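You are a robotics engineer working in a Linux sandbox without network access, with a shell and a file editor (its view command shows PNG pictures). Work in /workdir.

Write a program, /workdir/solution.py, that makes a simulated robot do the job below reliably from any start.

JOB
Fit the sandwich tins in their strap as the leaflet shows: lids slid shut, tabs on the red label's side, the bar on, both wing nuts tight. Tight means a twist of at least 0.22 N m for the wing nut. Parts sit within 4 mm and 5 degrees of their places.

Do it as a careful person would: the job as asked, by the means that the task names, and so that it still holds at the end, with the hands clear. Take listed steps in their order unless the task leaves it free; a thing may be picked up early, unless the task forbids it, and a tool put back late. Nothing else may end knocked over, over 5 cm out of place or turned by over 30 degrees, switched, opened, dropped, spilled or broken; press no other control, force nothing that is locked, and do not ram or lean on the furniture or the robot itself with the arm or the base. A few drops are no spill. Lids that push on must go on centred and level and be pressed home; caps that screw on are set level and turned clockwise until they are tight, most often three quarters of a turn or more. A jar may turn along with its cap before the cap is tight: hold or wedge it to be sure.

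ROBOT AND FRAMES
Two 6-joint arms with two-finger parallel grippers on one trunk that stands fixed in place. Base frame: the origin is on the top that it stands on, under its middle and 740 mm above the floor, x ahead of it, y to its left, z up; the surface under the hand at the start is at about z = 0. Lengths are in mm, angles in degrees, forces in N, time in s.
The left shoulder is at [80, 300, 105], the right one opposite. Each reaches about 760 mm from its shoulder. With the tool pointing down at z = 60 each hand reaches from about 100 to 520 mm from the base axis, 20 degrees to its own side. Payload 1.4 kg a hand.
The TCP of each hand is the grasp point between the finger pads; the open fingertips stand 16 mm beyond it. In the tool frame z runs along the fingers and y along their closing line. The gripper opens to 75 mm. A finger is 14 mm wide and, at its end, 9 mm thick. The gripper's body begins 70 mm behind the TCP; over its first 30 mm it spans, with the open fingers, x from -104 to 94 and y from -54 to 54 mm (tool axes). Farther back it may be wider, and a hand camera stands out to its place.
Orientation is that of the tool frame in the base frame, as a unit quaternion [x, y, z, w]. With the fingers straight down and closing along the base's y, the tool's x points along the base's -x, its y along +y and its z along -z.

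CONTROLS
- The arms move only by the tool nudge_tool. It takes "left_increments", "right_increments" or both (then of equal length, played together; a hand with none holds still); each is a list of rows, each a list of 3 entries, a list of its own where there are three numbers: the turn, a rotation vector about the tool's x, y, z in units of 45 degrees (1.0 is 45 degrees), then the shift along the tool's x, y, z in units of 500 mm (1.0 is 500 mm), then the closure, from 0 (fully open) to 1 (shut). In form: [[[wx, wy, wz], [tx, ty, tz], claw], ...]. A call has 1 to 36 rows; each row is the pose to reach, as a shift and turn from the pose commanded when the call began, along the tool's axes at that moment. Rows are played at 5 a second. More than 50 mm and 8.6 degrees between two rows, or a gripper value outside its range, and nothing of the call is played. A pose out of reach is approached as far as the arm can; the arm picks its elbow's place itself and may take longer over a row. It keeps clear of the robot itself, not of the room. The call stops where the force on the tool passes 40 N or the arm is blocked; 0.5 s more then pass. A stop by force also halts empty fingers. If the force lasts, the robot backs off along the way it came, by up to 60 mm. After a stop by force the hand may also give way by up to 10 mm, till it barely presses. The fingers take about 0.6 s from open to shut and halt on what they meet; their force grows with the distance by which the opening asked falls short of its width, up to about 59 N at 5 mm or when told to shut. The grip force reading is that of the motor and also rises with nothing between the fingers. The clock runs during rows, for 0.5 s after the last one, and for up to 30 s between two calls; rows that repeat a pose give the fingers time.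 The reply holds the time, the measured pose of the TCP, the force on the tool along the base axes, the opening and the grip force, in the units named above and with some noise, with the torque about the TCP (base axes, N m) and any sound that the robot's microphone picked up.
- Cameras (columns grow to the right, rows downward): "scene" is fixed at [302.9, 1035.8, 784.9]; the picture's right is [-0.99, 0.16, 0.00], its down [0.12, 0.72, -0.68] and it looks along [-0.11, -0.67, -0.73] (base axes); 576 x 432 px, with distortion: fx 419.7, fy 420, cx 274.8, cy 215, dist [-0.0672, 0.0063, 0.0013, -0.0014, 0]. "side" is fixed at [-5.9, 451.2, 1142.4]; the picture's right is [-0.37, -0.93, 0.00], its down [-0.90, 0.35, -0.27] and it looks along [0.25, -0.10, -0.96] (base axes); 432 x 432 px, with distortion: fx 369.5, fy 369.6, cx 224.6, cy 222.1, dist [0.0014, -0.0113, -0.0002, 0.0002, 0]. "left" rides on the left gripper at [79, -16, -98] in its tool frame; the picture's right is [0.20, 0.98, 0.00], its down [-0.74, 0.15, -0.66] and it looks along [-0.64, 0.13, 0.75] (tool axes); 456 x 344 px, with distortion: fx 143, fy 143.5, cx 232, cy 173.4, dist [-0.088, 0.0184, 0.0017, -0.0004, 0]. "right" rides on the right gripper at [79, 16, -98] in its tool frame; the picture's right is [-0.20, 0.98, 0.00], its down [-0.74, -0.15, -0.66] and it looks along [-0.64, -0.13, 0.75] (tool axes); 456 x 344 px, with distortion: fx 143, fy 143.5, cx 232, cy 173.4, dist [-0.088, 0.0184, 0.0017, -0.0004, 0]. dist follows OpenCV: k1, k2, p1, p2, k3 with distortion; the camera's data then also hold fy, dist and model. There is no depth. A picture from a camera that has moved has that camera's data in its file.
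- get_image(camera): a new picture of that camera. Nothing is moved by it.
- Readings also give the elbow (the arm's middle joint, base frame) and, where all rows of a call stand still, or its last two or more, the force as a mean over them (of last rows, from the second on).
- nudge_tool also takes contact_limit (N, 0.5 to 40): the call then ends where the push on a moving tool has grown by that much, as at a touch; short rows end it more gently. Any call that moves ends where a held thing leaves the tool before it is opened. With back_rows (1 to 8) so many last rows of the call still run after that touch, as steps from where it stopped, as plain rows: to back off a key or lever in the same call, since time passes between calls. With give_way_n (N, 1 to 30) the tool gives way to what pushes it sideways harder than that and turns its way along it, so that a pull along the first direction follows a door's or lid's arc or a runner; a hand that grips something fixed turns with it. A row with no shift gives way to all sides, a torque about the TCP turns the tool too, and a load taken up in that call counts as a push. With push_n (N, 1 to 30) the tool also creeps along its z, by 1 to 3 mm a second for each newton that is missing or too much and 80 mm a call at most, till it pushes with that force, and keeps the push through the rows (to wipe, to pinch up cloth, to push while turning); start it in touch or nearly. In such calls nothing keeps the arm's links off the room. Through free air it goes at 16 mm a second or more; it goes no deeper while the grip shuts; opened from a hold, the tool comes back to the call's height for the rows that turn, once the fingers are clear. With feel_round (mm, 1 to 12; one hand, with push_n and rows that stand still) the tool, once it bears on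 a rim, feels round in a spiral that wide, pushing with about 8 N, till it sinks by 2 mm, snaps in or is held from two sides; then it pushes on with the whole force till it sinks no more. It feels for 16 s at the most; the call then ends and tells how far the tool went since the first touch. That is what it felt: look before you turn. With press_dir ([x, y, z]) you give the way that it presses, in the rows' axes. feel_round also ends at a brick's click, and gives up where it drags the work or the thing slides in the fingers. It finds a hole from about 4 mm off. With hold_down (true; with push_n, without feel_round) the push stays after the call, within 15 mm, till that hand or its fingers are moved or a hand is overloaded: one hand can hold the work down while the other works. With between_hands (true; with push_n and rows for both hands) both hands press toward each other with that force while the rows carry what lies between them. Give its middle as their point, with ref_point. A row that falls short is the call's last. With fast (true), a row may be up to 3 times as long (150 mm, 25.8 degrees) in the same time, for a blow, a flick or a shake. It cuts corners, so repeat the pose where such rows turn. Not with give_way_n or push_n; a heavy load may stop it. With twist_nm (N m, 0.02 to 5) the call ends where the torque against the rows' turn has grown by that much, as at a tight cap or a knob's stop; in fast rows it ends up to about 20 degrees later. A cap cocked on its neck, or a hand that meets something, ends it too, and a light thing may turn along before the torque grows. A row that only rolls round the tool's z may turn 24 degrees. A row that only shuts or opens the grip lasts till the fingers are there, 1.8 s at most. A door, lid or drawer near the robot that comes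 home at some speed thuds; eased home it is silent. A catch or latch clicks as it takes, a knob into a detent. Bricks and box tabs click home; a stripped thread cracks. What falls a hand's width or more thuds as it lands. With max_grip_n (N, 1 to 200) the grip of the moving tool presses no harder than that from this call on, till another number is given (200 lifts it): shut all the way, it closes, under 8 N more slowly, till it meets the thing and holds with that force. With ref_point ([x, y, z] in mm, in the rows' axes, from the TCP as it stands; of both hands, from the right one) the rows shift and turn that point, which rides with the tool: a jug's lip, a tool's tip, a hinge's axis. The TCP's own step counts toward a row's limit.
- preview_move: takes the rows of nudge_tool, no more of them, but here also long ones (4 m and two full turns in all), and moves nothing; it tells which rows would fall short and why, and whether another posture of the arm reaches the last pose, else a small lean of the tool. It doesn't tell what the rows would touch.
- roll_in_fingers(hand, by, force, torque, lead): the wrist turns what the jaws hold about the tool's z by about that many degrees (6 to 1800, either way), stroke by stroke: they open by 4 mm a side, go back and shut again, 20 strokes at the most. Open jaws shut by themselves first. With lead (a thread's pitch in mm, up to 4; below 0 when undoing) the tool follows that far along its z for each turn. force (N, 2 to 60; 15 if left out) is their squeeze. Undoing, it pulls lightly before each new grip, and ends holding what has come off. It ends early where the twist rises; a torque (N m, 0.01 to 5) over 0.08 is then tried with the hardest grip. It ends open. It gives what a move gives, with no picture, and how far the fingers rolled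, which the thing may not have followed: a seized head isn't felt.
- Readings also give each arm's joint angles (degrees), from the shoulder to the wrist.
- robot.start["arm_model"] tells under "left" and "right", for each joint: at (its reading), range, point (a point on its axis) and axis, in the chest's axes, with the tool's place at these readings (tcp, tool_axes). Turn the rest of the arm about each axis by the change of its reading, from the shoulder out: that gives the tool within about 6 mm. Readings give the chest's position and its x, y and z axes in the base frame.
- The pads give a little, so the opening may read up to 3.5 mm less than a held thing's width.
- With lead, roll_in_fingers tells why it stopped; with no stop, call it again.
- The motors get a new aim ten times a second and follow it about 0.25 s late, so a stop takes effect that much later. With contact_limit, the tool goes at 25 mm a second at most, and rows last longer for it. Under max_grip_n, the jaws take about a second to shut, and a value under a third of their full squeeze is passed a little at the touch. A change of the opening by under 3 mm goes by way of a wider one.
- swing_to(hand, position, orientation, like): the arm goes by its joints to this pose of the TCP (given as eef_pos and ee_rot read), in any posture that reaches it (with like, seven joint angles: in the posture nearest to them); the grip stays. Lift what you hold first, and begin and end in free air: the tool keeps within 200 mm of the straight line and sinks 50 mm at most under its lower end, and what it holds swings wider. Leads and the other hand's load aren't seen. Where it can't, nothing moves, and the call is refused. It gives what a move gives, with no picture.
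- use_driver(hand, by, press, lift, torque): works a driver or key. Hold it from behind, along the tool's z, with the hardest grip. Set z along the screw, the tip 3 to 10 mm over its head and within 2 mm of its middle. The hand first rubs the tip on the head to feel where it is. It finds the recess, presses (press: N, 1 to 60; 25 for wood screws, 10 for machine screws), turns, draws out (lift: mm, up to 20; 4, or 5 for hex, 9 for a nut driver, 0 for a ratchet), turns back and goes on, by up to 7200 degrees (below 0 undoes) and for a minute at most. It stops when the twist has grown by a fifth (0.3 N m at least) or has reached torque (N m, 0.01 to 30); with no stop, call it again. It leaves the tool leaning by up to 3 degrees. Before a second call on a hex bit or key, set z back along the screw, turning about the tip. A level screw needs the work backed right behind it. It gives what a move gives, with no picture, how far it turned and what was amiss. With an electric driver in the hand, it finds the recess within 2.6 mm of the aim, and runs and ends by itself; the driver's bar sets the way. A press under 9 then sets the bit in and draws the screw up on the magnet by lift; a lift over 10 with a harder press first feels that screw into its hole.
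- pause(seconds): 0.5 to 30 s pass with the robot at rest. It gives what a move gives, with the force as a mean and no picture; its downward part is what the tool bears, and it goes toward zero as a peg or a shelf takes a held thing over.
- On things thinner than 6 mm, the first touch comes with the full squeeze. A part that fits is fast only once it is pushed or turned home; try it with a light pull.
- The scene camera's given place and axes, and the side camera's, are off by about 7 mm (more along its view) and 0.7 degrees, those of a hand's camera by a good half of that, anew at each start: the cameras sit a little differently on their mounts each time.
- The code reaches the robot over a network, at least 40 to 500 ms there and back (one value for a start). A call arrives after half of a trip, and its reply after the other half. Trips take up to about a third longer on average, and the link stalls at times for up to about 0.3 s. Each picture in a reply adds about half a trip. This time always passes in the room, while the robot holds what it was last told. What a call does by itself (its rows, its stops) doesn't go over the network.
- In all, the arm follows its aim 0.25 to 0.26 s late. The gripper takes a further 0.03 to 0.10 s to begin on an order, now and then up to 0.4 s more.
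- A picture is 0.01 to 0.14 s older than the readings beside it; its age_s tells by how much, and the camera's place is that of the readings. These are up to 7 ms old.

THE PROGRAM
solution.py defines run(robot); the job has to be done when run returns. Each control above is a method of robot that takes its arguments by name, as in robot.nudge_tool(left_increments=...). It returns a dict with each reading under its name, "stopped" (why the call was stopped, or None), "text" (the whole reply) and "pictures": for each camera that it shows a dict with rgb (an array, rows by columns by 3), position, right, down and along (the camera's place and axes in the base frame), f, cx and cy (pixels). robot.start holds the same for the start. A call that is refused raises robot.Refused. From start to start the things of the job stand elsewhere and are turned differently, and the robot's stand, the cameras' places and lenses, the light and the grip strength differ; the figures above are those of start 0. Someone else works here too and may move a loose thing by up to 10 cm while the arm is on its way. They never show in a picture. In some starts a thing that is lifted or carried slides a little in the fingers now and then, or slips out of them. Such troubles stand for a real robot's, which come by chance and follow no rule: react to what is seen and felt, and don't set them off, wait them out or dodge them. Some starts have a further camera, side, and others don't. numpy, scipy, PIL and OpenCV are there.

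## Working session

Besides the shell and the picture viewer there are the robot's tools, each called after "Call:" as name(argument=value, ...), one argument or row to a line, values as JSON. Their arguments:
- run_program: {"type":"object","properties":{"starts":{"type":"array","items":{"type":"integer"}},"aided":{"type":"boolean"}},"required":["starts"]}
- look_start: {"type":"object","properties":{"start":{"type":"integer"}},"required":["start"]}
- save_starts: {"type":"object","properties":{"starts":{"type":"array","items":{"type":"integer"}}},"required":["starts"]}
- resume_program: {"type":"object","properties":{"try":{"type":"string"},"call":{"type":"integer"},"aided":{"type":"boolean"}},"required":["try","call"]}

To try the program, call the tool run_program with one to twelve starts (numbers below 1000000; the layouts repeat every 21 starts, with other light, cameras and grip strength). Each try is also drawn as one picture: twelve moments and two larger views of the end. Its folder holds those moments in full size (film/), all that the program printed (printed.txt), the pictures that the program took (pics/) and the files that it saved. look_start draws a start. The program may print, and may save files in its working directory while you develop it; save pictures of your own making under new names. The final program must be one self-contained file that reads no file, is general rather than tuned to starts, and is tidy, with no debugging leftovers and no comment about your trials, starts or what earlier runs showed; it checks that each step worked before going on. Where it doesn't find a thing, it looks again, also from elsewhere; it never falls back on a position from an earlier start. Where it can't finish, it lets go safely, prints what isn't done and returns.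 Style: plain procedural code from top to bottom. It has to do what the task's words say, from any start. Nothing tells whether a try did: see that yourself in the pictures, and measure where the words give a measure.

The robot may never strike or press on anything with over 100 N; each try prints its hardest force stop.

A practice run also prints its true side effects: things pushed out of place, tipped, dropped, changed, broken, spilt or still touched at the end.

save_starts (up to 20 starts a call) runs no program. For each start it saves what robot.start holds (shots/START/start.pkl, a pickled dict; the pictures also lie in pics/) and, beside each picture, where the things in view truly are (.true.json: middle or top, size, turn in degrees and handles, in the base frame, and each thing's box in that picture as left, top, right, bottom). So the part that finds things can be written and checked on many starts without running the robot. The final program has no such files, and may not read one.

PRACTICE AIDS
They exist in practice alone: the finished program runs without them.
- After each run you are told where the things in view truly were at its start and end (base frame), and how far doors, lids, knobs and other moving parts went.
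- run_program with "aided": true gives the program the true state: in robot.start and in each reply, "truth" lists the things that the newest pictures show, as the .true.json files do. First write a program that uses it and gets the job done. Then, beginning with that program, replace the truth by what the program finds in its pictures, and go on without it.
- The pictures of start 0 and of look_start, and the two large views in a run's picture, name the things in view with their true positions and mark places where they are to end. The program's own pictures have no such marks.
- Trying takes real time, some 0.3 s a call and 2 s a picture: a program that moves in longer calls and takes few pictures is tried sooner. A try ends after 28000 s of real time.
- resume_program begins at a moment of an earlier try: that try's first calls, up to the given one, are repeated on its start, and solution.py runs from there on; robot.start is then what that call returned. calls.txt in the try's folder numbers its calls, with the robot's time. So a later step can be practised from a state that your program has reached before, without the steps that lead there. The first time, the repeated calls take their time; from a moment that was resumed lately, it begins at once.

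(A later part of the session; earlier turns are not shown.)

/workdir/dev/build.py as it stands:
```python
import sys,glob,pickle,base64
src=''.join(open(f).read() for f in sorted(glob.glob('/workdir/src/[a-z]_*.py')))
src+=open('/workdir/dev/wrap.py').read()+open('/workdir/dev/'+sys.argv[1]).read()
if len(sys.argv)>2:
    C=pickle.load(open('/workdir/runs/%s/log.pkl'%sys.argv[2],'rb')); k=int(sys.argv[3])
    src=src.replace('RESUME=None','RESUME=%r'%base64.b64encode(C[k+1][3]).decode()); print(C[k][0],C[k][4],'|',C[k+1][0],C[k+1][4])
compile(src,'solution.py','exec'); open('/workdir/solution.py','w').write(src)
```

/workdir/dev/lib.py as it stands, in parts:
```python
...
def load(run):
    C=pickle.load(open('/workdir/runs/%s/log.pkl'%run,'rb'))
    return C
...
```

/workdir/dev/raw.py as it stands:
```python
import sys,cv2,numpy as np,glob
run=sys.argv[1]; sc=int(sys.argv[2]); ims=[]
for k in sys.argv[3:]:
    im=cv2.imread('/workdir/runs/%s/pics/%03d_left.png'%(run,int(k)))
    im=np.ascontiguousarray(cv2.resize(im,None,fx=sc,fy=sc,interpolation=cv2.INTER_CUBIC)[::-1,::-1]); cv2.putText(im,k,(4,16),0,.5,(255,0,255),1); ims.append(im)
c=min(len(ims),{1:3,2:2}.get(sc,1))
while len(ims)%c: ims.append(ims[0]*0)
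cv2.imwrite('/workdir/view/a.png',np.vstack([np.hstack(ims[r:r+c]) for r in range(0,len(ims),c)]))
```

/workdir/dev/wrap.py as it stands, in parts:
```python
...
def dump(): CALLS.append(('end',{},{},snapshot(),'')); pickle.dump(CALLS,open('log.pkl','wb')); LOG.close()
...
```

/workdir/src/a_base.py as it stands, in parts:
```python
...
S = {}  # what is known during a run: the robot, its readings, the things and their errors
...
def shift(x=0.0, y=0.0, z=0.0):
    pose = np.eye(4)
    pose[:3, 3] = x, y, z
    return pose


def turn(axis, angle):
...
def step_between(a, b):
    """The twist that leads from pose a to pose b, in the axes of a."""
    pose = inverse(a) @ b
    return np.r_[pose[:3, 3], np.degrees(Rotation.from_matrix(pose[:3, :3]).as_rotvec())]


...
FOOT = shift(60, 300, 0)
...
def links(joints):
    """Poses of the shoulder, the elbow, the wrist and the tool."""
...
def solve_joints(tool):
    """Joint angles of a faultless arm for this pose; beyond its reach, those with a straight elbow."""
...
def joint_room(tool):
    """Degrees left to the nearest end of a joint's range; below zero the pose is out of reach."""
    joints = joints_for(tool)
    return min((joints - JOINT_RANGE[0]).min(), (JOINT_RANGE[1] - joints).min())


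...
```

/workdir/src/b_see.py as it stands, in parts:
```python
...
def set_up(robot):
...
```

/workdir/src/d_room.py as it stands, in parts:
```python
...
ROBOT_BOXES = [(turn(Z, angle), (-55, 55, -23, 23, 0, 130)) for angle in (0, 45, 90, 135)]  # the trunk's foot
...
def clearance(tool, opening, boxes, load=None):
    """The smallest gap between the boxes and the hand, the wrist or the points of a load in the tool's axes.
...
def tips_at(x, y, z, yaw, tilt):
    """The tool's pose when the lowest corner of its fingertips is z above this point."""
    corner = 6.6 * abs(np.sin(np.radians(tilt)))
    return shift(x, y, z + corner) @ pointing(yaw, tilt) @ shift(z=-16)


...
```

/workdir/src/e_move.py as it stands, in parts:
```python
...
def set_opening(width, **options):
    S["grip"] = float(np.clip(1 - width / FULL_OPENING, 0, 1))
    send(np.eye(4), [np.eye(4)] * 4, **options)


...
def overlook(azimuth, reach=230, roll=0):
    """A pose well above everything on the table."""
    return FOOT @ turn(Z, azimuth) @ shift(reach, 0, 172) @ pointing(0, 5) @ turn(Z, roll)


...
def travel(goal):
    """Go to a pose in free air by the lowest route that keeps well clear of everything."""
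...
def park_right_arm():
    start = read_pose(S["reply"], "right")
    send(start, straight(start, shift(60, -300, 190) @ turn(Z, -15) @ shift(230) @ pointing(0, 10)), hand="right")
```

View /workdir/view/a.png

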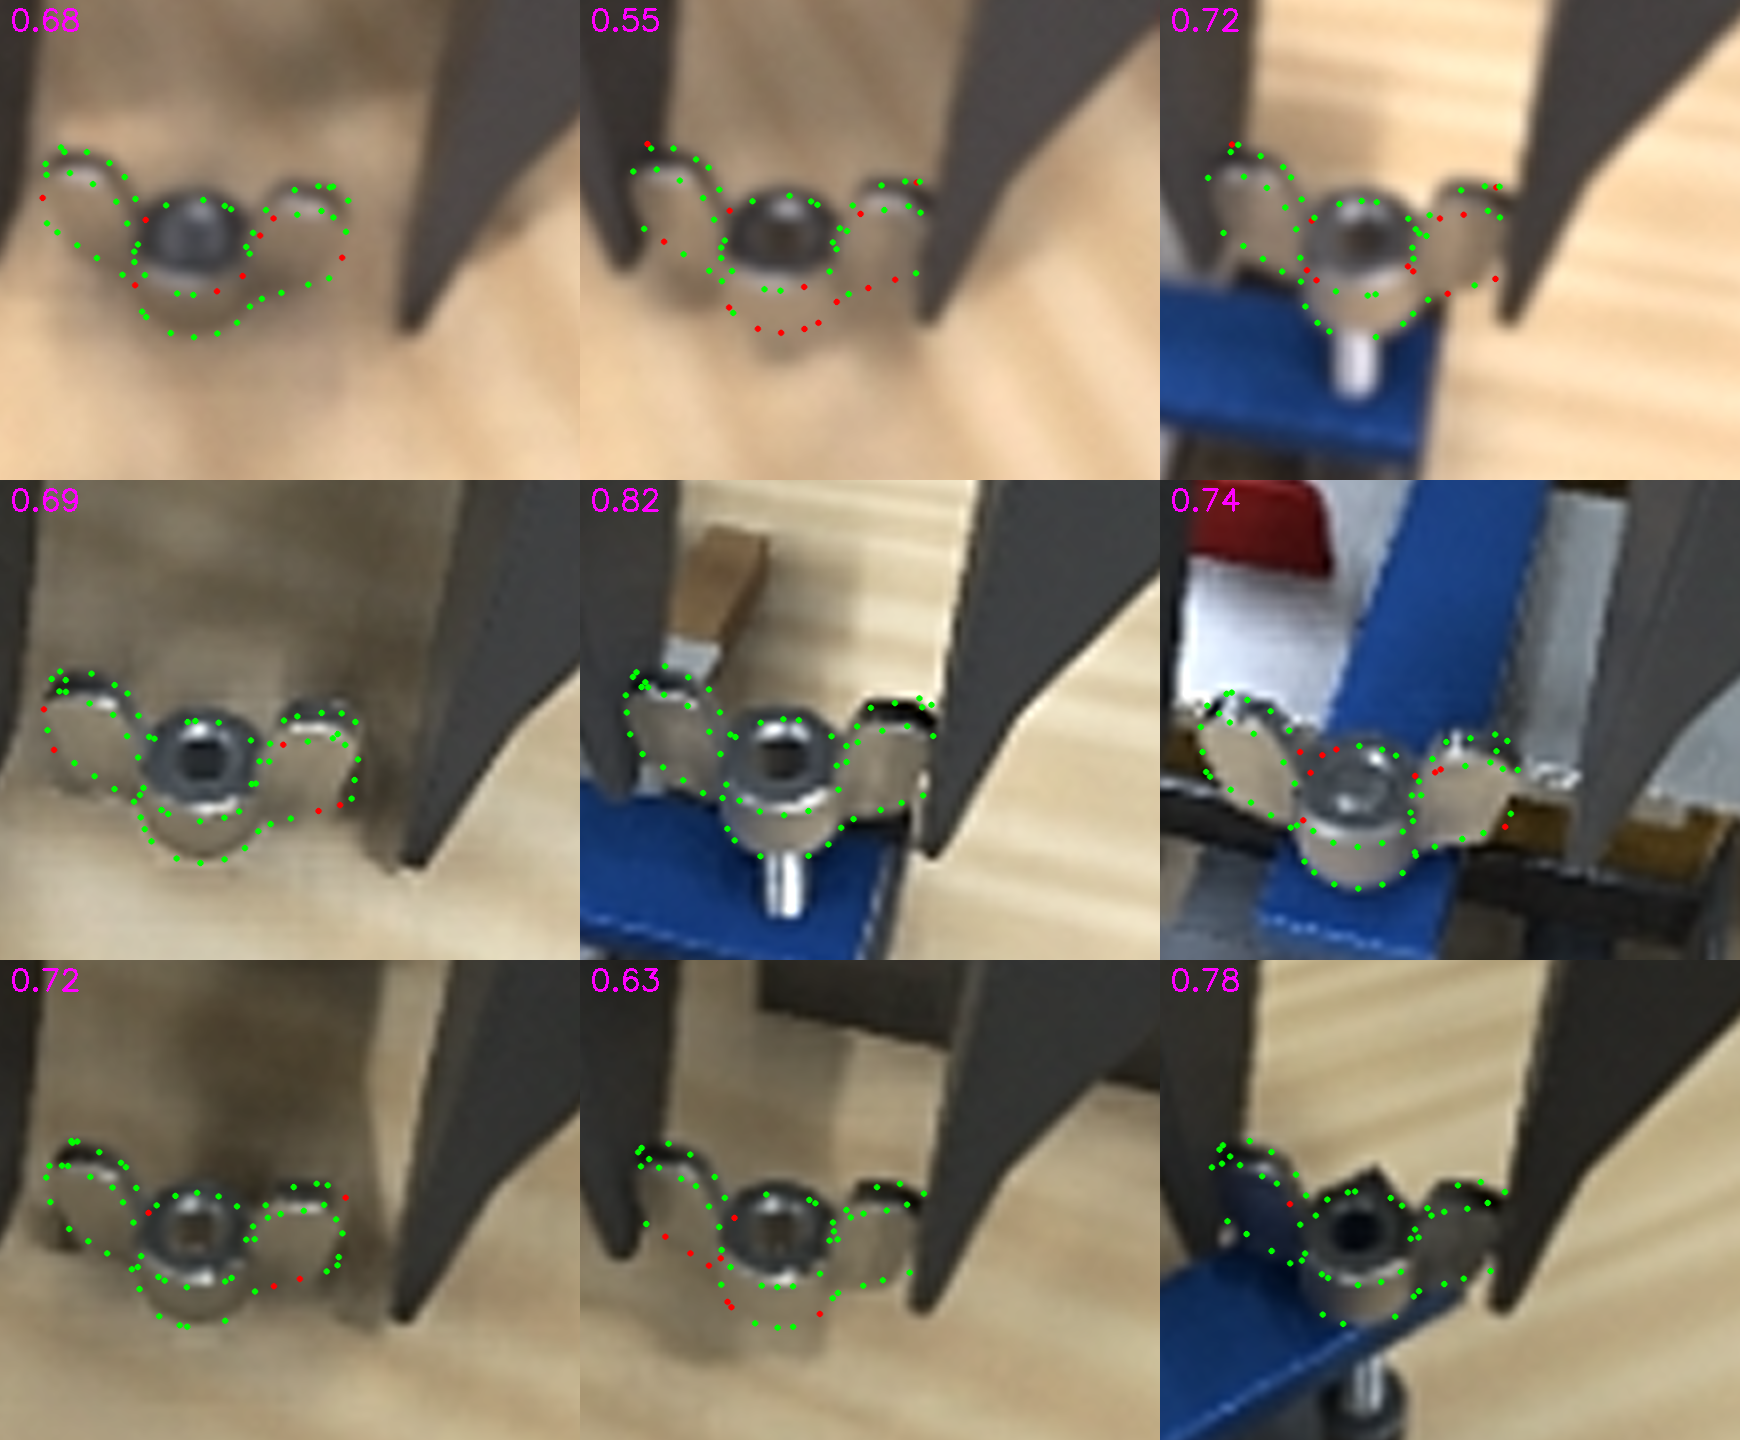

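```bash
cd /workdir && python - <<'EOF'
s=open('dev/raw.py').read()
s=s.replace("for k in sys.argv[3:]:","idx=[int(l.split()[0]) for l in open('/workdir/runs/%s/calls.txt'%run) if 'get_image' in l]; fs=sorted(glob.glob('/workdir/runs/%s/pics/*_left.png'%run),key=lambda f:int(f.split('/')[-1].split('_')[0]))[-len(idx):]\nfor k in sys.argv[3:]:")
s=s.replace("cv2.imread('/workdir/runs/%s/pics/%03d_left.png'%(run,int(k)))","cv2.imread(fs[max(i for i,j in enumerate(idx) if j<=int(k))])")
open('dev/raw.py','w').write(s)
EOF
rm view/a.png; python dev/raw.py 015_start21 1 39 42 45 48 51 54 && echo ok
```

```text
ok
```

View /workdir/view/a.png

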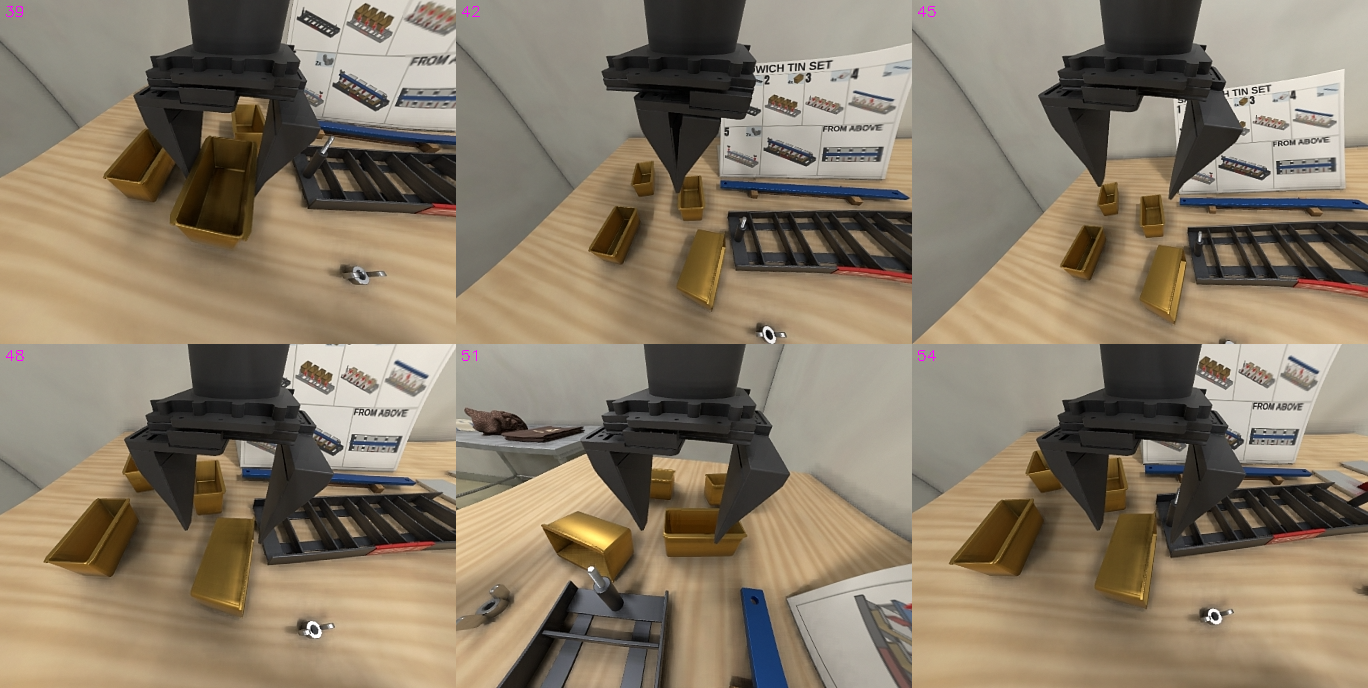

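```bash
cd /workdir && rm view/a.png; python dev/raw.py 015_start26 1 253 258 260 && echo ok; cd runs; for s in 22 26 29 32 34; do echo == $s; grep -E "SLIP|AGAIN|LOST|REFIND|replan|BAD|UNFIT|ROUTE|lower (bar|nut)|lower tin [23]|tight|strokes" 015_start$s/log.txt | cut -c1-130 | head -30; done
```

```text
ok
== 22
#71 SLIP? tin 0.38 0.85 [-0.1 -0.1 -5.3  0.  -1.4  0. ]
#187 SLIP? lid 0.79 0.83 [-0.7 -0.   0.2  0.   1.8 -0.1]
#189 AGAIN lid
#197 SLIP? lid 0.79 0.84 [-0.6 -0.1  0.2 -0.   1.9 -0. ]
#257 SLIP? lid 0.45 0.8 [-1.1 -0.1 -0.1 -0.2  3.2  0. ]
#309 lower bar 0 [ 0.6 -0.7 -2.8  0.1 -0.2 -0.2] 0.82 [0.8, -0.4, -1.2]
#312 lower bar 0 [-0.5 -0.4 -0.4  0.1  0.  -0.1] 0.82 [-1.1, -1.2, 0.7]
== 26
#75 SLIP? tin 0.36 0.83 [ -1.6  -0.1   1.2   0.1 -15.1  -0. ]
#78 SLIP? tin 0.29 0.84 [ -1.3   0.1   1.3  -0.1 -14.4  -0. ]
#78 lower tin 2 [-9.5 -0.2 11.4 -0.  13.6 -0.6] 0.84 [1.1, -0.5, 0.7]
#81 SLIP? tin 0.34 0.86 [ -0.6  -0.1   0.8   0.  -14.   -0.2]
#81 lower tin 3.5 [-7.9 -1.5 11.1 -0.  13.8  0.1] 0.86 [0.0, 0.5, -2.3]
#82 AGAIN tin
#98 REFIND tin [ 50.6   5.5   0.    0.    0.  177.9]
#98 replan tin 50.75 2.08
== 29
#112 REFIND tin [-49.4  19.4   0.    0.    0.   -2.4]
#112 replan tin 53.03 2.37
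#169 AGAIN lid
#213 AGAIN lid
#233 ROUTE -5.47 [np.float64(20.437788572527673), np.float64(13.851145133325092)]
#245 ROUTE -2.41 [np.float64(17.786377614909846), np.float64(6.896554293464855)]
#257 SLIP? lid 0.53 0.84 [-1.3 -0.   0.5  0.   4.3 -0. ]
#259 AGAIN lid
#271 SLIP? lid 0.75 0.83 [-0.4 -0.1  0.4 -0.   2.3  0.1]
#350 lower bar 0 [-0.9 -0.8 -2.3 -0.1 -0.1 -0.2] 0.84 [2.0, 0.2, -0.5]
#353 lower bar 0 [ 0.5 -1.2  1.2  0.1 -0.3 -0.2] 0.84 [-0.6, -1.0, 1.1]
#372 SLIP? nut 0.67 0.8 [ 0.6 -0.   1.3  0.1 -1.2 -0.5]
#383 lower nut 0 [ 0.4  0.  -1.   0.2  0.2 -0.1] 0.75 [-0.6, 2.0, -0.2]
#384 strokes 90 0
#461   ! fit_nut>tighten_nut stopped in row 20 (left hand): the torque grew by the amount asked; the commanded pose is now the mea
#479 tight [   0.1 -180.1   60.5   -0.1    0.2  -67.3] 0.7
#504 lower nut 0 [-0.1 -0.1  0.4 -0.1  0.   0.2] 0.76 [-2.5, -1.3, -1.8]
#505 strokes 90 0
#582   ! fit_nut>tighten_nut stopped in row 20 (left hand): the torque grew by the amount asked; the commanded pose is now the mea
#601 tight [  0.2 180.   60.7  -0.    0.2   0.7] 0.64
== 32
#125 SLIP? tin 0.57 0.82 [ 0.6  0.   0.6 -0.1 -1.7 -0. ]
#128 lower tin 2 [ 3.   0.2  2.2  0.4 -1.  -0.6] 0.83 [0.1, -0.5, 2.5]
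#198 SLIP? lid 0.77 0.83 [-0.6  0.1 -0.1 -0.2  2.5 -0.2]
#200 REFIND lid None
#210 AGAIN lid
#212 REFIND lid None
#218 SLIP? lid 0.78 0.83 [-0.8  0.1  0.  -0.1  2.8 -0.1]
#220 SLIP? lid 0.77 0.83 [-1.   0.  -0.  -0.1  3.2 -0.1]
#230 ROUTE -5.33 [np.float64(13.499175357126715), np.float64(8.016374796449028)]
#296 BAD WIDTH lid 0.0 61
#328 AGAIN lid
#360 BAD WIDTH lid 0.1 61
#363 REFIND lid [ 3.5 14.6 -0.  -0.  -0.   1.9]
#398 SLIP? lid 0.8 0.84 [ 0.4  0.1  0.7 -0.2  1.  -0.1]
#435 lower bar 0 [-0.8  0.2 -1.3  0.1  0.1  0. ] 0.86 [0.5, 0.2, -0.3]
#438 lower bar 0 [-0.1  0.6  0.9 -0.   0.  -0. ] 0.85 [2.5, -0.1, 3.2]
#454 SLIP? nut 0.75 0.82 [ 0.1  0.   0.3 -0.1 -0.9  0.4]
#484 lower nut 0 [-0.4  0.2 -0.2 -0.1  0.5  0.1] 0.73 [0.3, 0.5, 0.6]
#485 strokes 90 0
#562   ! fit_nut>tighten_nut stopped in row 20 (left hand): the torque grew by the amount asked; the commanded pose is now the mea
#581 tight [   0.1 -179.9   61.    -0.2    0.1  -31.1] 0.68
#607 lower nut 0 [ 2.   0.8 10.7  0.  -1.3  0.1] 0.72 [-2.5, -0.5, -1.2]
#610 lower nut 2 [ 3.3  1.3  9.8 -0.1 -0.4 -0.3] 0.74 [2.9, -1.1, 2.1]
#613 lower nut 3.5 [ 3.8  2.8  9.8 -0.2 -0.5  0.1] 0.72 [-0.1, -0.2, 0.6]
#614 AGAIN nut
#627 lower nut 0 [-0.7  0.2  1.3  0.1 -0.2 -0.1] 0.75 [2.0, 0.4, 3.2]
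#628 strokes 45 20
#777   ! fit_nut>tighten_nut stopped in row 12 (left hand): the torque grew by the amount asked; the commanded pose is now the mea
#801 tight [  0.1 179.8  61.5   0.    0.    8.1] 0.76
== 34
#241 AGAIN lid
#261 ROUTE -4.77 [np.float64(11.299916857775383), np.float64(12.036485725466202)]
#273 ROUTE -4.89 [np.float64(9.64653725585466), np.float64(13.675489849759751)]
#289 AGAIN lid
#333 AGAIN lid
#358 ROUTE -7.47 [np.float64(19.840576965201425), np.float64(-11.657776253620357)]
#370 ROUTE -8.6 [np.float64(-13.071442506101278), np.float64(13.678797505313542)]
#420 lower bar 0 [ 0.7  0.4 -1.1  0.  -0.  -0.1] 0.86 [-0.4, 0.3, -1.2]
#423 lower bar 0 [ 0.7  0.9  1.3  0.2 -0.1 -0.1] 0.86 [2.7, -0.6, 2.1]
#447 lower nut 0 [-0.1 -0.1 -0.3 -0.2 -0.1  0.3] 0.76 [-0.3, 0.2, 0.2]
#448 strokes 90 0
#525   ! fit_nut>tighten_nut stopped in row 20 (left hand): the torque grew by the amount asked; the commanded pose is now the mea
#545 tight [   0.1 -180.1   60.6    0.     0.1  -31.3] 0.75
#571 lower nut 0 [-0.3 -0.1 -0.5  0.1  0.3  0.1] 0.78 [0.6, -0.1, 0.1]
#572 strokes 45 10
#690 BAD WIDTH nut 21.6 14.8
#695 BAD WIDTH nut 21.6 14.8
#712 BAD WIDTH nut 21.9 14.8
#736   ! fit_nut>tighten_nut stopped in row 15 (left hand): the torque grew by the amount asked; the commanded pose is now the mea
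#754   ! fit_nut>tighten_nut stopped in row 3 (left hand): the torque grew by the amount asked; the commanded pose is now the meas
#778 tight [  0.  180.   60.4   0.    0.  -36.9] 0.53
```

View /workdir/view/a.png

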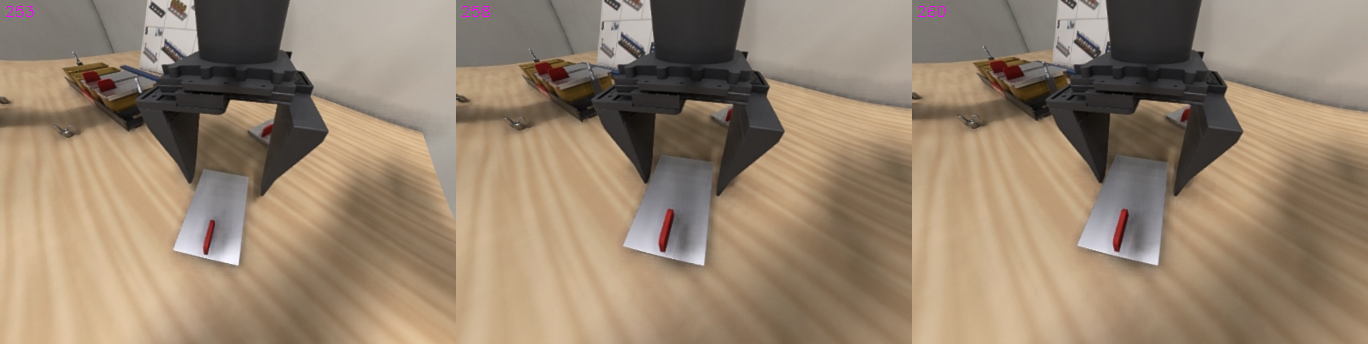

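```bash
cd /workdir/runs; p(){ awk -v a=$2 -v b=$3 '{k=substr($1,2)+0; if(k>=a&&k<=b)print}' 015_start$1/log.txt | cut -c1-120 | sed 's/stopped in row/stop/'; echo; }; p 26 62 84; p 22 178 190; p 29 158 170; p 29 248 260; p 32 190 222; p 32 284 300;  p 32 318 329; p 34 230 242; p 34 280 290
```

```text
#62 grip tin [ 0.4  0.6  0.3 -0.   0.  -0.3] 0.81 [-0.8, 0.0, 0.1]
#65 held 55.3 [ 0.9 -0.3  0.6  0.  -0.4 -0.2] 0.78
#74   ! lower>press stop
#75 SLIP? tin 0.36 0.83 [ -1.6  -0.1   1.2   0.1 -15.1  -0. ]
#75 lower tin 0 [-9.1 -0.9 11.1 -0.1 13.9 -0. ] 0.83 [-1.6, 0.3, -0.6]
#77   ! lower>press stop
#78 SLIP? tin 0.29 0.84 [ -1.3   0.1   1.3  -0.1 -14.4  -0. ]
#78 lower tin 2 [-9.5 -0.2 11.4 -0.  13.6 -0.6] 0.84 [1.1, -0.5, 0.7]
#80   ! lower>press stop
#81 SLIP? tin 0.34 0.86 [ -0.6  -0.1   0.8   0.  -14.   -0.2]
#81 lower tin 3.5 [-7.9 -1.5 11.1 -0.  13.8  0.1] 0.86 [0.0, 0.5, -2.3]
#82 AGAIN tin

#185 lid [-94.   -0.3  -1.6  -0.1  -0.4  -0.2] 0.8 0.83 [-0.8, -0.6, 3.8]
#187 SLIP? lid 0.79 0.83 [-0.7 -0.   0.2  0.   1.8 -0.1]
#187 lid [-83.6   0.1  -0.5  -0.1   0.9   0.4] 0.79 0.85 [-2.8, -0.2, 4.1]
#189 AGAIN lid

#165 lid [-94.8   0.2  -0.9   0.1  -0.4  -0. ] 0.82 0.84 [0.6, -0.3, 6.2]
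#167 lid [-84.    0.9   0.6   0.    1.   -0.4] 0.81 0.86 [-2.7, 0.1, 3.9]
#169 AGAIN lid

#257 SLIP? lid 0.53 0.84 [-1.3 -0.   0.5  0.   4.3 -0. ]
#257 lid [-92.5  -0.3  -2.9   0.   -4.5  -0. ] 0.84 0.86 [-1.0, -0.5, 2.5]
#259 AGAIN lid

#193 grip lid [-0.   1.1  0.3 -0.1  0.2 -0.1] 0.83 [0.6, -0.3, 0.3]
#196 held 60.2 [ 0.4  0.3 -0.2 -0.2 -0.1  0.3] 0.82
#198 SLIP? lid 0.77 0.83 [-0.6  0.1 -0.1 -0.2  2.5 -0.2]
#200 REFIND lid None
#206 lid [-92.5   0.7  -0.7   0.   -0.5  -0.4] 0.83 0.83 [-0.3, 0.5, 3.5]
#208 lid [-83.5  -0.7   0.5  -0.4   1.2  -0.3] 0.83 0.84 [-1.9, 1.4, 0.8]
#210 AGAIN lid
#212 REFIND lid None
#218 SLIP? lid 0.78 0.83 [-0.8  0.1  0.  -0.1  2.8 -0.1]
#218 lid [-92.9  -0.3  -2.1  -0.3  -1.2   0.3] 0.78 0.8 [-1.0, 0.4, 2.4]
#220 SLIP? lid 0.77 0.83 [-1.   0.  -0.  -0.1  3.2 -0.1]
#220 lid [-81.5  -0.1  -1.2  -0.3  -3.    0.2] 0.83 0.84 [-1.4, 2.0, 0.9]
#222 lid [-48.6   0.8   0.8  -0.1   0.2  -0.4] 0.83 0.83 [-1.4, 1.7, -0.2]

#295 grip lid [-0.9  0.4 -2.2 -0.  -0.   0.1] 0.81 [0.4, -1.2, -0.1]
#296 BAD WIDTH lid 0.0 61
#299 plan lid 395 [(0, 61, 0, False)]

#324 lid [-93.2  -0.7  -0.9  -0.2  -0.5  -0.1] 0.81 0.85 [1.1, 1.2, 3.3]
#326 lid [-83.7   0.   -0.2  -0.2   0.7  -0.1] 0.81 0.86 [-2.7, 1.8, 1.9]
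#328 AGAIN lid

#237 lid [-93.3   0.3  -1.7  -0.   -0.6  -0.1] 0.84 0.84 [1.9, -0.3, 5.9]
#239 lid [-84.8  -0.4   0.2  -0.    1.   -0.2] 0.84 0.85 [-1.4, 2.4, 2.7]
#241 AGAIN lid

#285 lid [-94.5  -0.2  -0.1  -0.1   0.2  -0.1] 0.84 0.85 [-0.2, -0.2, 5.1]
#287 lid [-86.   -1.1   1.8  -0.3   2.4   0.1] 0.84 0.87 [-2.0, 1.7, 1.3]
#289 AGAIN lid
```

```bash
cd /workdir && cat > dev/y5.py <<'EOF'
def run(robot):
    set_up(robot); park_right_arm(); travel(overlook(10)); set_opening(48)
    rng=np.random.default_rng(0); out=[]; origin=links(S['aim'])[3]
    while len(out)<700:
        if len(out)%3<2:
            p=FOOT@turn(Z,rng.uniform(-70,70))@shift(rng.uniform(85,190),0,0); x,y=p[:2,3]
        else:
            a=np.radians(rng.uniform(-70,80)); r=rng.uniform(80,200); x,y=r*np.cos(a),r*np.sin(a)
        tool=tips_at(x,y,rng.choice([2,6,40]),rng.uniform(-180,180),rng.uniform(-30,50))
        if joint_room(tool)<2: continue
        c=clearance(tool,48,ROBOT_BOXES)
        if not -25<c<30 or c==clearance(tool,48,ROBOT_BOXES[-1:]) and len(out)%3==2: continue
        j=solve_joints(tool); j0=solve_joints(overlook(10,260)); j0[0]=min(j[0],40); j0[5]=j[5]
        poses=[links(j0)[3],tool]; rows=[]
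        for pose in poses:
            st=step_between(origin,pose); rows.append([list(st[3:]/45),list(st[:3]/500),S['grip']])
        try: r=robot.preview_move(left_increments=rows); text=r['text']
        except robot.Refused as e: text='REFUSED '+str(e); r={}
        if len(out)<1: print({k:str(v)[:60] for k,v in r.items()})
        out.append((tool,c,text))
    pickle.dump(out,open('prev.pkl','wb'))
EOF
python dev/build.py y5.py
```

```text
(no output)
```

Call:
run_program(
  starts=[3],
  aided=true,
)

```text
start 3: the program ran to its end; ended at 41 s after 703 calls; force stops 0; side effects: none; picture: runs/016_start3/film.png
truly, at the start (base frame, mm): tin strap middle [317.0, 259.0, 39.0], turned -95.0 degrees; sandwich tin middle [280.0, 541.0, 24.0], turned -93.0 degrees; sliding lid middle [221.0, -7.0, 13.0], turned -96.0 degrees; sandwich tin middle [249.0, 632.0, 24.0], turned -108.0 degrees; sliding lid middle [218.0, -121.0, 13.0], turned -64.0 degrees; sandwich tin middle [484.0, 516.0, 24.0], turned -119.0 degrees; sliding lid middle [375.0, -7.0, 13.0], turned -95.0 degrees; sandwich tin middle [442.0, 647.0, 24.0], turned -112.0 degrees; sliding lid middle [352.0, -146.0, 13.0], turned -83.0 degrees; locking bar middle [430.0, 253.0, 18.0], turned -88.0 degrees; wing nut middle [212.0, 385.0, 11.0], turned -131.0 degrees; wing nut middle [90.0, 119.0, 11.0], turned -34.0 degrees; bar rest middle [430.0, 253.0, 7.0], turned -88.0 degrees; tin strap leaflet middle [576.0, 170.0, 133.0], turned -91.0 degrees
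truly, at the end (base frame, mm): tin strap middle [317.0, 259.0, 39.0], turned -95.0 degrees; sandwich tin middle [280.0, 541.0, 24.0], turned -93.0 degrees; sliding lid middle [221.0, -7.0, 13.0], turned -96.0 degrees; sandwich tin middle [249.0, 632.0, 24.0], turned -108.0 degrees; sliding lid middle [218.0, -121.0, 13.0], turned -64.0 degrees; sandwich tin middle [484.0, 516.0, 24.0], turned -119.0 degrees; sliding lid middle [375.0, -7.0, 13.0], turned -95.0 degrees; sandwich tin middle [442.0, 647.0, 24.0], turned -112.0 degrees; sliding lid middle [352.0, -146.0, 13.0], turned -83.0 degrees; locking bar middle [430.0, 253.0, 18.0], turned -88.0 degrees; wing nut middle [212.0, 385.0, 11.0], turned -131.0 degrees; wing nut middle [90.0, 119.0, 11.0], turned -34.0 degrees; bar rest middle [430.0, 253.0, 7.0], turned -88.0 degrees; tin strap leaflet middle [576.0, 170.0, 133.0], turned -91.0 degrees
{'stopped': 'None', 'text': 'every row is in reach', 'every row is in reach': '', 'truth': "[{'name': 'tin strap', 'centre': [317.0, 259.0, 39.0], 'size", 'pictures': '{}'}
```

```bash
cd /workdir/dev && cat > t15.py <<'EOF'
from lib import *
import re,collections
D=pickle.load(open('../runs/016_start3/prev.pkl','rb'))
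print(collections.Counter(re.sub(r'[\d.]+','#',t)[:150] for _,_,t in D).most_common(8))
for name,sel in (('base',lambda T:np.hypot(*(T[:2,3]-[60,300]))<200),('trunk',lambda T:np.hypot(*(T[:2,3]-[60,300]))>=200)):
    print(name)
    for lo in range(-25,30,5):
        L=['every row' in t for T,c,t in D if sel(T) and lo<=c<lo+5]; print(' ',lo,sum(L),'/',len(L),end=';')
    print()
EOF
python t15.py
```

```text
[('every row is in reach', 384), ("left hand would fall short: row # (row #: the arm would meet the robot's body; short by # mm and # degrees; no clear posture reaches the last pose fro", 279), ('left hand would fall short: row # (row #: joint # at its end (# is at the shoulder); short by # mm and # degrees; another posture of the arm reaches t', 22), ('left hand would fall short: row # (row #: joint # at its end (# is at the shoulder); short by # mm and # degrees; no clear posture reaches the last po', 12), ('left hand would fall short: row # (row #: joint #, # at its end (# is at the shoulder); short by # mm and # degrees; no clear posture reaches the last', 1), ('left hand would fall short: row # (row #: the arm would meet the other arm; short by # mm and # degrees; no clear posture reaches the last pose from h', 1), ('left hand would fall short: row # (row #: joint #, # at its end (# is at the shoulder); short by # mm and # degrees; another posture of the arm reache', 1)]
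base
  -25 3 / 34;  -20 7 / 55;  -15 7 / 52;  -10 7 / 43;  -5 15 / 56;  0 32 / 56;  5 30 / 48;  10 26 / 36;  15 33 / 45;  20 35 / 39;  25 40 / 44;
trunk
  -25 13 / 24;  -20 14 / 21;  -15 18 / 24;  -10 15 / 18;  -5 15 / 20;  0 8 / 10;  5 11 / 12;  10 18 / 22;  15 13 / 15;  20 16 / 17;  25 8 / 9;
```

```bash
cd /workdir/dev && cat >> t15.py <<'EOF'
L=[(T,c,t) for T,c,t in D if 'meet' in t and c>10]
for T,c,t in L[:2]: print(t)
print(collections.Counter(re.findall(r'row (\d): the arm',t)[0] for _,_,t in D if 'meet' in t))
for T,c,t in L[:30]:
    print(round(c),T[:3,3].round(),solve_joints(T).round(),re.findall(r'short by ([\d.]+) mm',t))
EOF
python t15.py | tail -34
```

```text
[('every row is in reach', 384), ("left hand would fall short: row # (row #: the arm would meet the robot's body; short by # mm and # degrees; no clear posture reaches the last pose fro", 279), ('left hand would fall short: row # (row #: joint # at its end (# is at the shoulder); short by # mm and # degrees; another posture of the arm reaches t', 22), ('left hand would fall short: row # (row #: joint # at its end (# is at the shoulder); short by # mm and # degrees; no clear posture reaches the last po', 12), ('left hand would fall short: row # (row #: joint #, # at its end (# is at the shoulder); short by # mm and # degrees; no clear posture reaches the last', 1), ('left hand would fall short: row # (row #: the arm would meet the other arm; short by # mm and # degrees; no clear posture reaches the last pose from h', 1), ('left hand would fall short: row # (row #: joint #, # at its end (# is at the shoulder); short by # mm and # degrees; another posture of the arm reache', 1)]
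base
  -25 3 / 34;  -20 7 / 55;  -15 7 / 52;  -10 7 / 43;  -5 15 / 56;  0 32 / 56;  5 30 / 48;  10 26 / 36;  15 33 / 45;  20 35 / 39;  25 40 / 44;
trunk
  -25 13 / 24;  -20 14 / 21;  -15 18 / 24;  -10 15 / 18;  -5 15 / 20;  0 8 / 10;  5 11 / 12;  10 18 / 22;  15 13 / 15;  20 16 / 17;  25 8 / 9;
left hand would fall short: row 2 (row 2: the arm would meet the robot's body; short by 15.0 mm and 2.0 degrees; no clear posture reaches the last pose from here; it does with the tool turned by [-26.0, -5.0, 14.0] degrees about the base axes)
left hand would fall short: row 2 (row 2: the arm would meet the robot's body; short by 9.0 mm and 3.0 degrees; no clear posture reaches the last pose from here; it does with the tool turned by [7.0, 11.0, 7.0] degrees about the base axes)
Counter({'2': 280})
11 [  81. -149.   19.] [ 82.  42.  71.  65.  62. -87.] ['15.0']
14 [111. 147.  22.] [102. -13. 145.  63. 132. 112.] ['9.0']
22 [145.  95.  23.] [ 70. -35. 158.  19.  95.   6.] ['16.0']
16 [114. 160.  23.] [ 40. -27. 151.  57.  80.  87.] ['6.0']
10 [133. 398.  23.] [-59. -33. 150.  58.  99.  64.] ['11.0']
10 [140. 189.  22.] [ 70. -31. 150.  61.  88. -99.] ['28.0']
19 [188. 193.  18.] [  53.  -25.  149.   57.   90. -115.] ['4.0']
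18 [147. 198.  18.] [ 73. -27. 151.  58.  94. -77.] ['19.0']
14 [143. 195.  19.] [ 63. -25. 147.  64. 113. 108.] ['11.0']
11 [116. 414.  56.] [-42. -34. 144.  70.  91. -82.] ['7.0']
19 [107. 177.  57.] [109. -17. 142.  69. 108. -52.] ['22.0']
14 [225. 296.  22.] [ 26. -50. 162.  39. 124.  46.] ['10.0']
23 [141. 436.  19.] [-92. -26. 153.  53.  75.  90.] ['33.0']
28 [ 40. 145.  18.] [ 84. -16. 143.  53.  90.  54.] ['12.0']
17 [127. 165.  19.] [ 66. -24. 146.  59.  77. -99.] ['12.0']
19 [180. 206.  23.] [ 63. -29. 151.  57.  97. -97.] ['17.0']
20 [150. 213.  23.] [ 81.  -9. 145.  60. 106. -44.] ['14.0']
14 [122. 158.  22.] [ 99. -18. 148.  62. 133. 107.] ['13.0']
19 [140. 196.  57.] [ 90. -18. 141.  68. 106. -53.] ['8.0']
16 [151. 213.  19.] [ 66. -18. 146.  57.  96. -48.] ['6.0']
16 [147. 211.  23.] [ 46. -32. 150.  62.  75. -87.] ['13.0']
14 [108. 446.  19.] [-117.  -18.  154.   52.   65.   71.] ['35.0']
19 [ 43. 154.  22.] [ 75. -24. 148.  57.  87.  79.] ['37.0']
```

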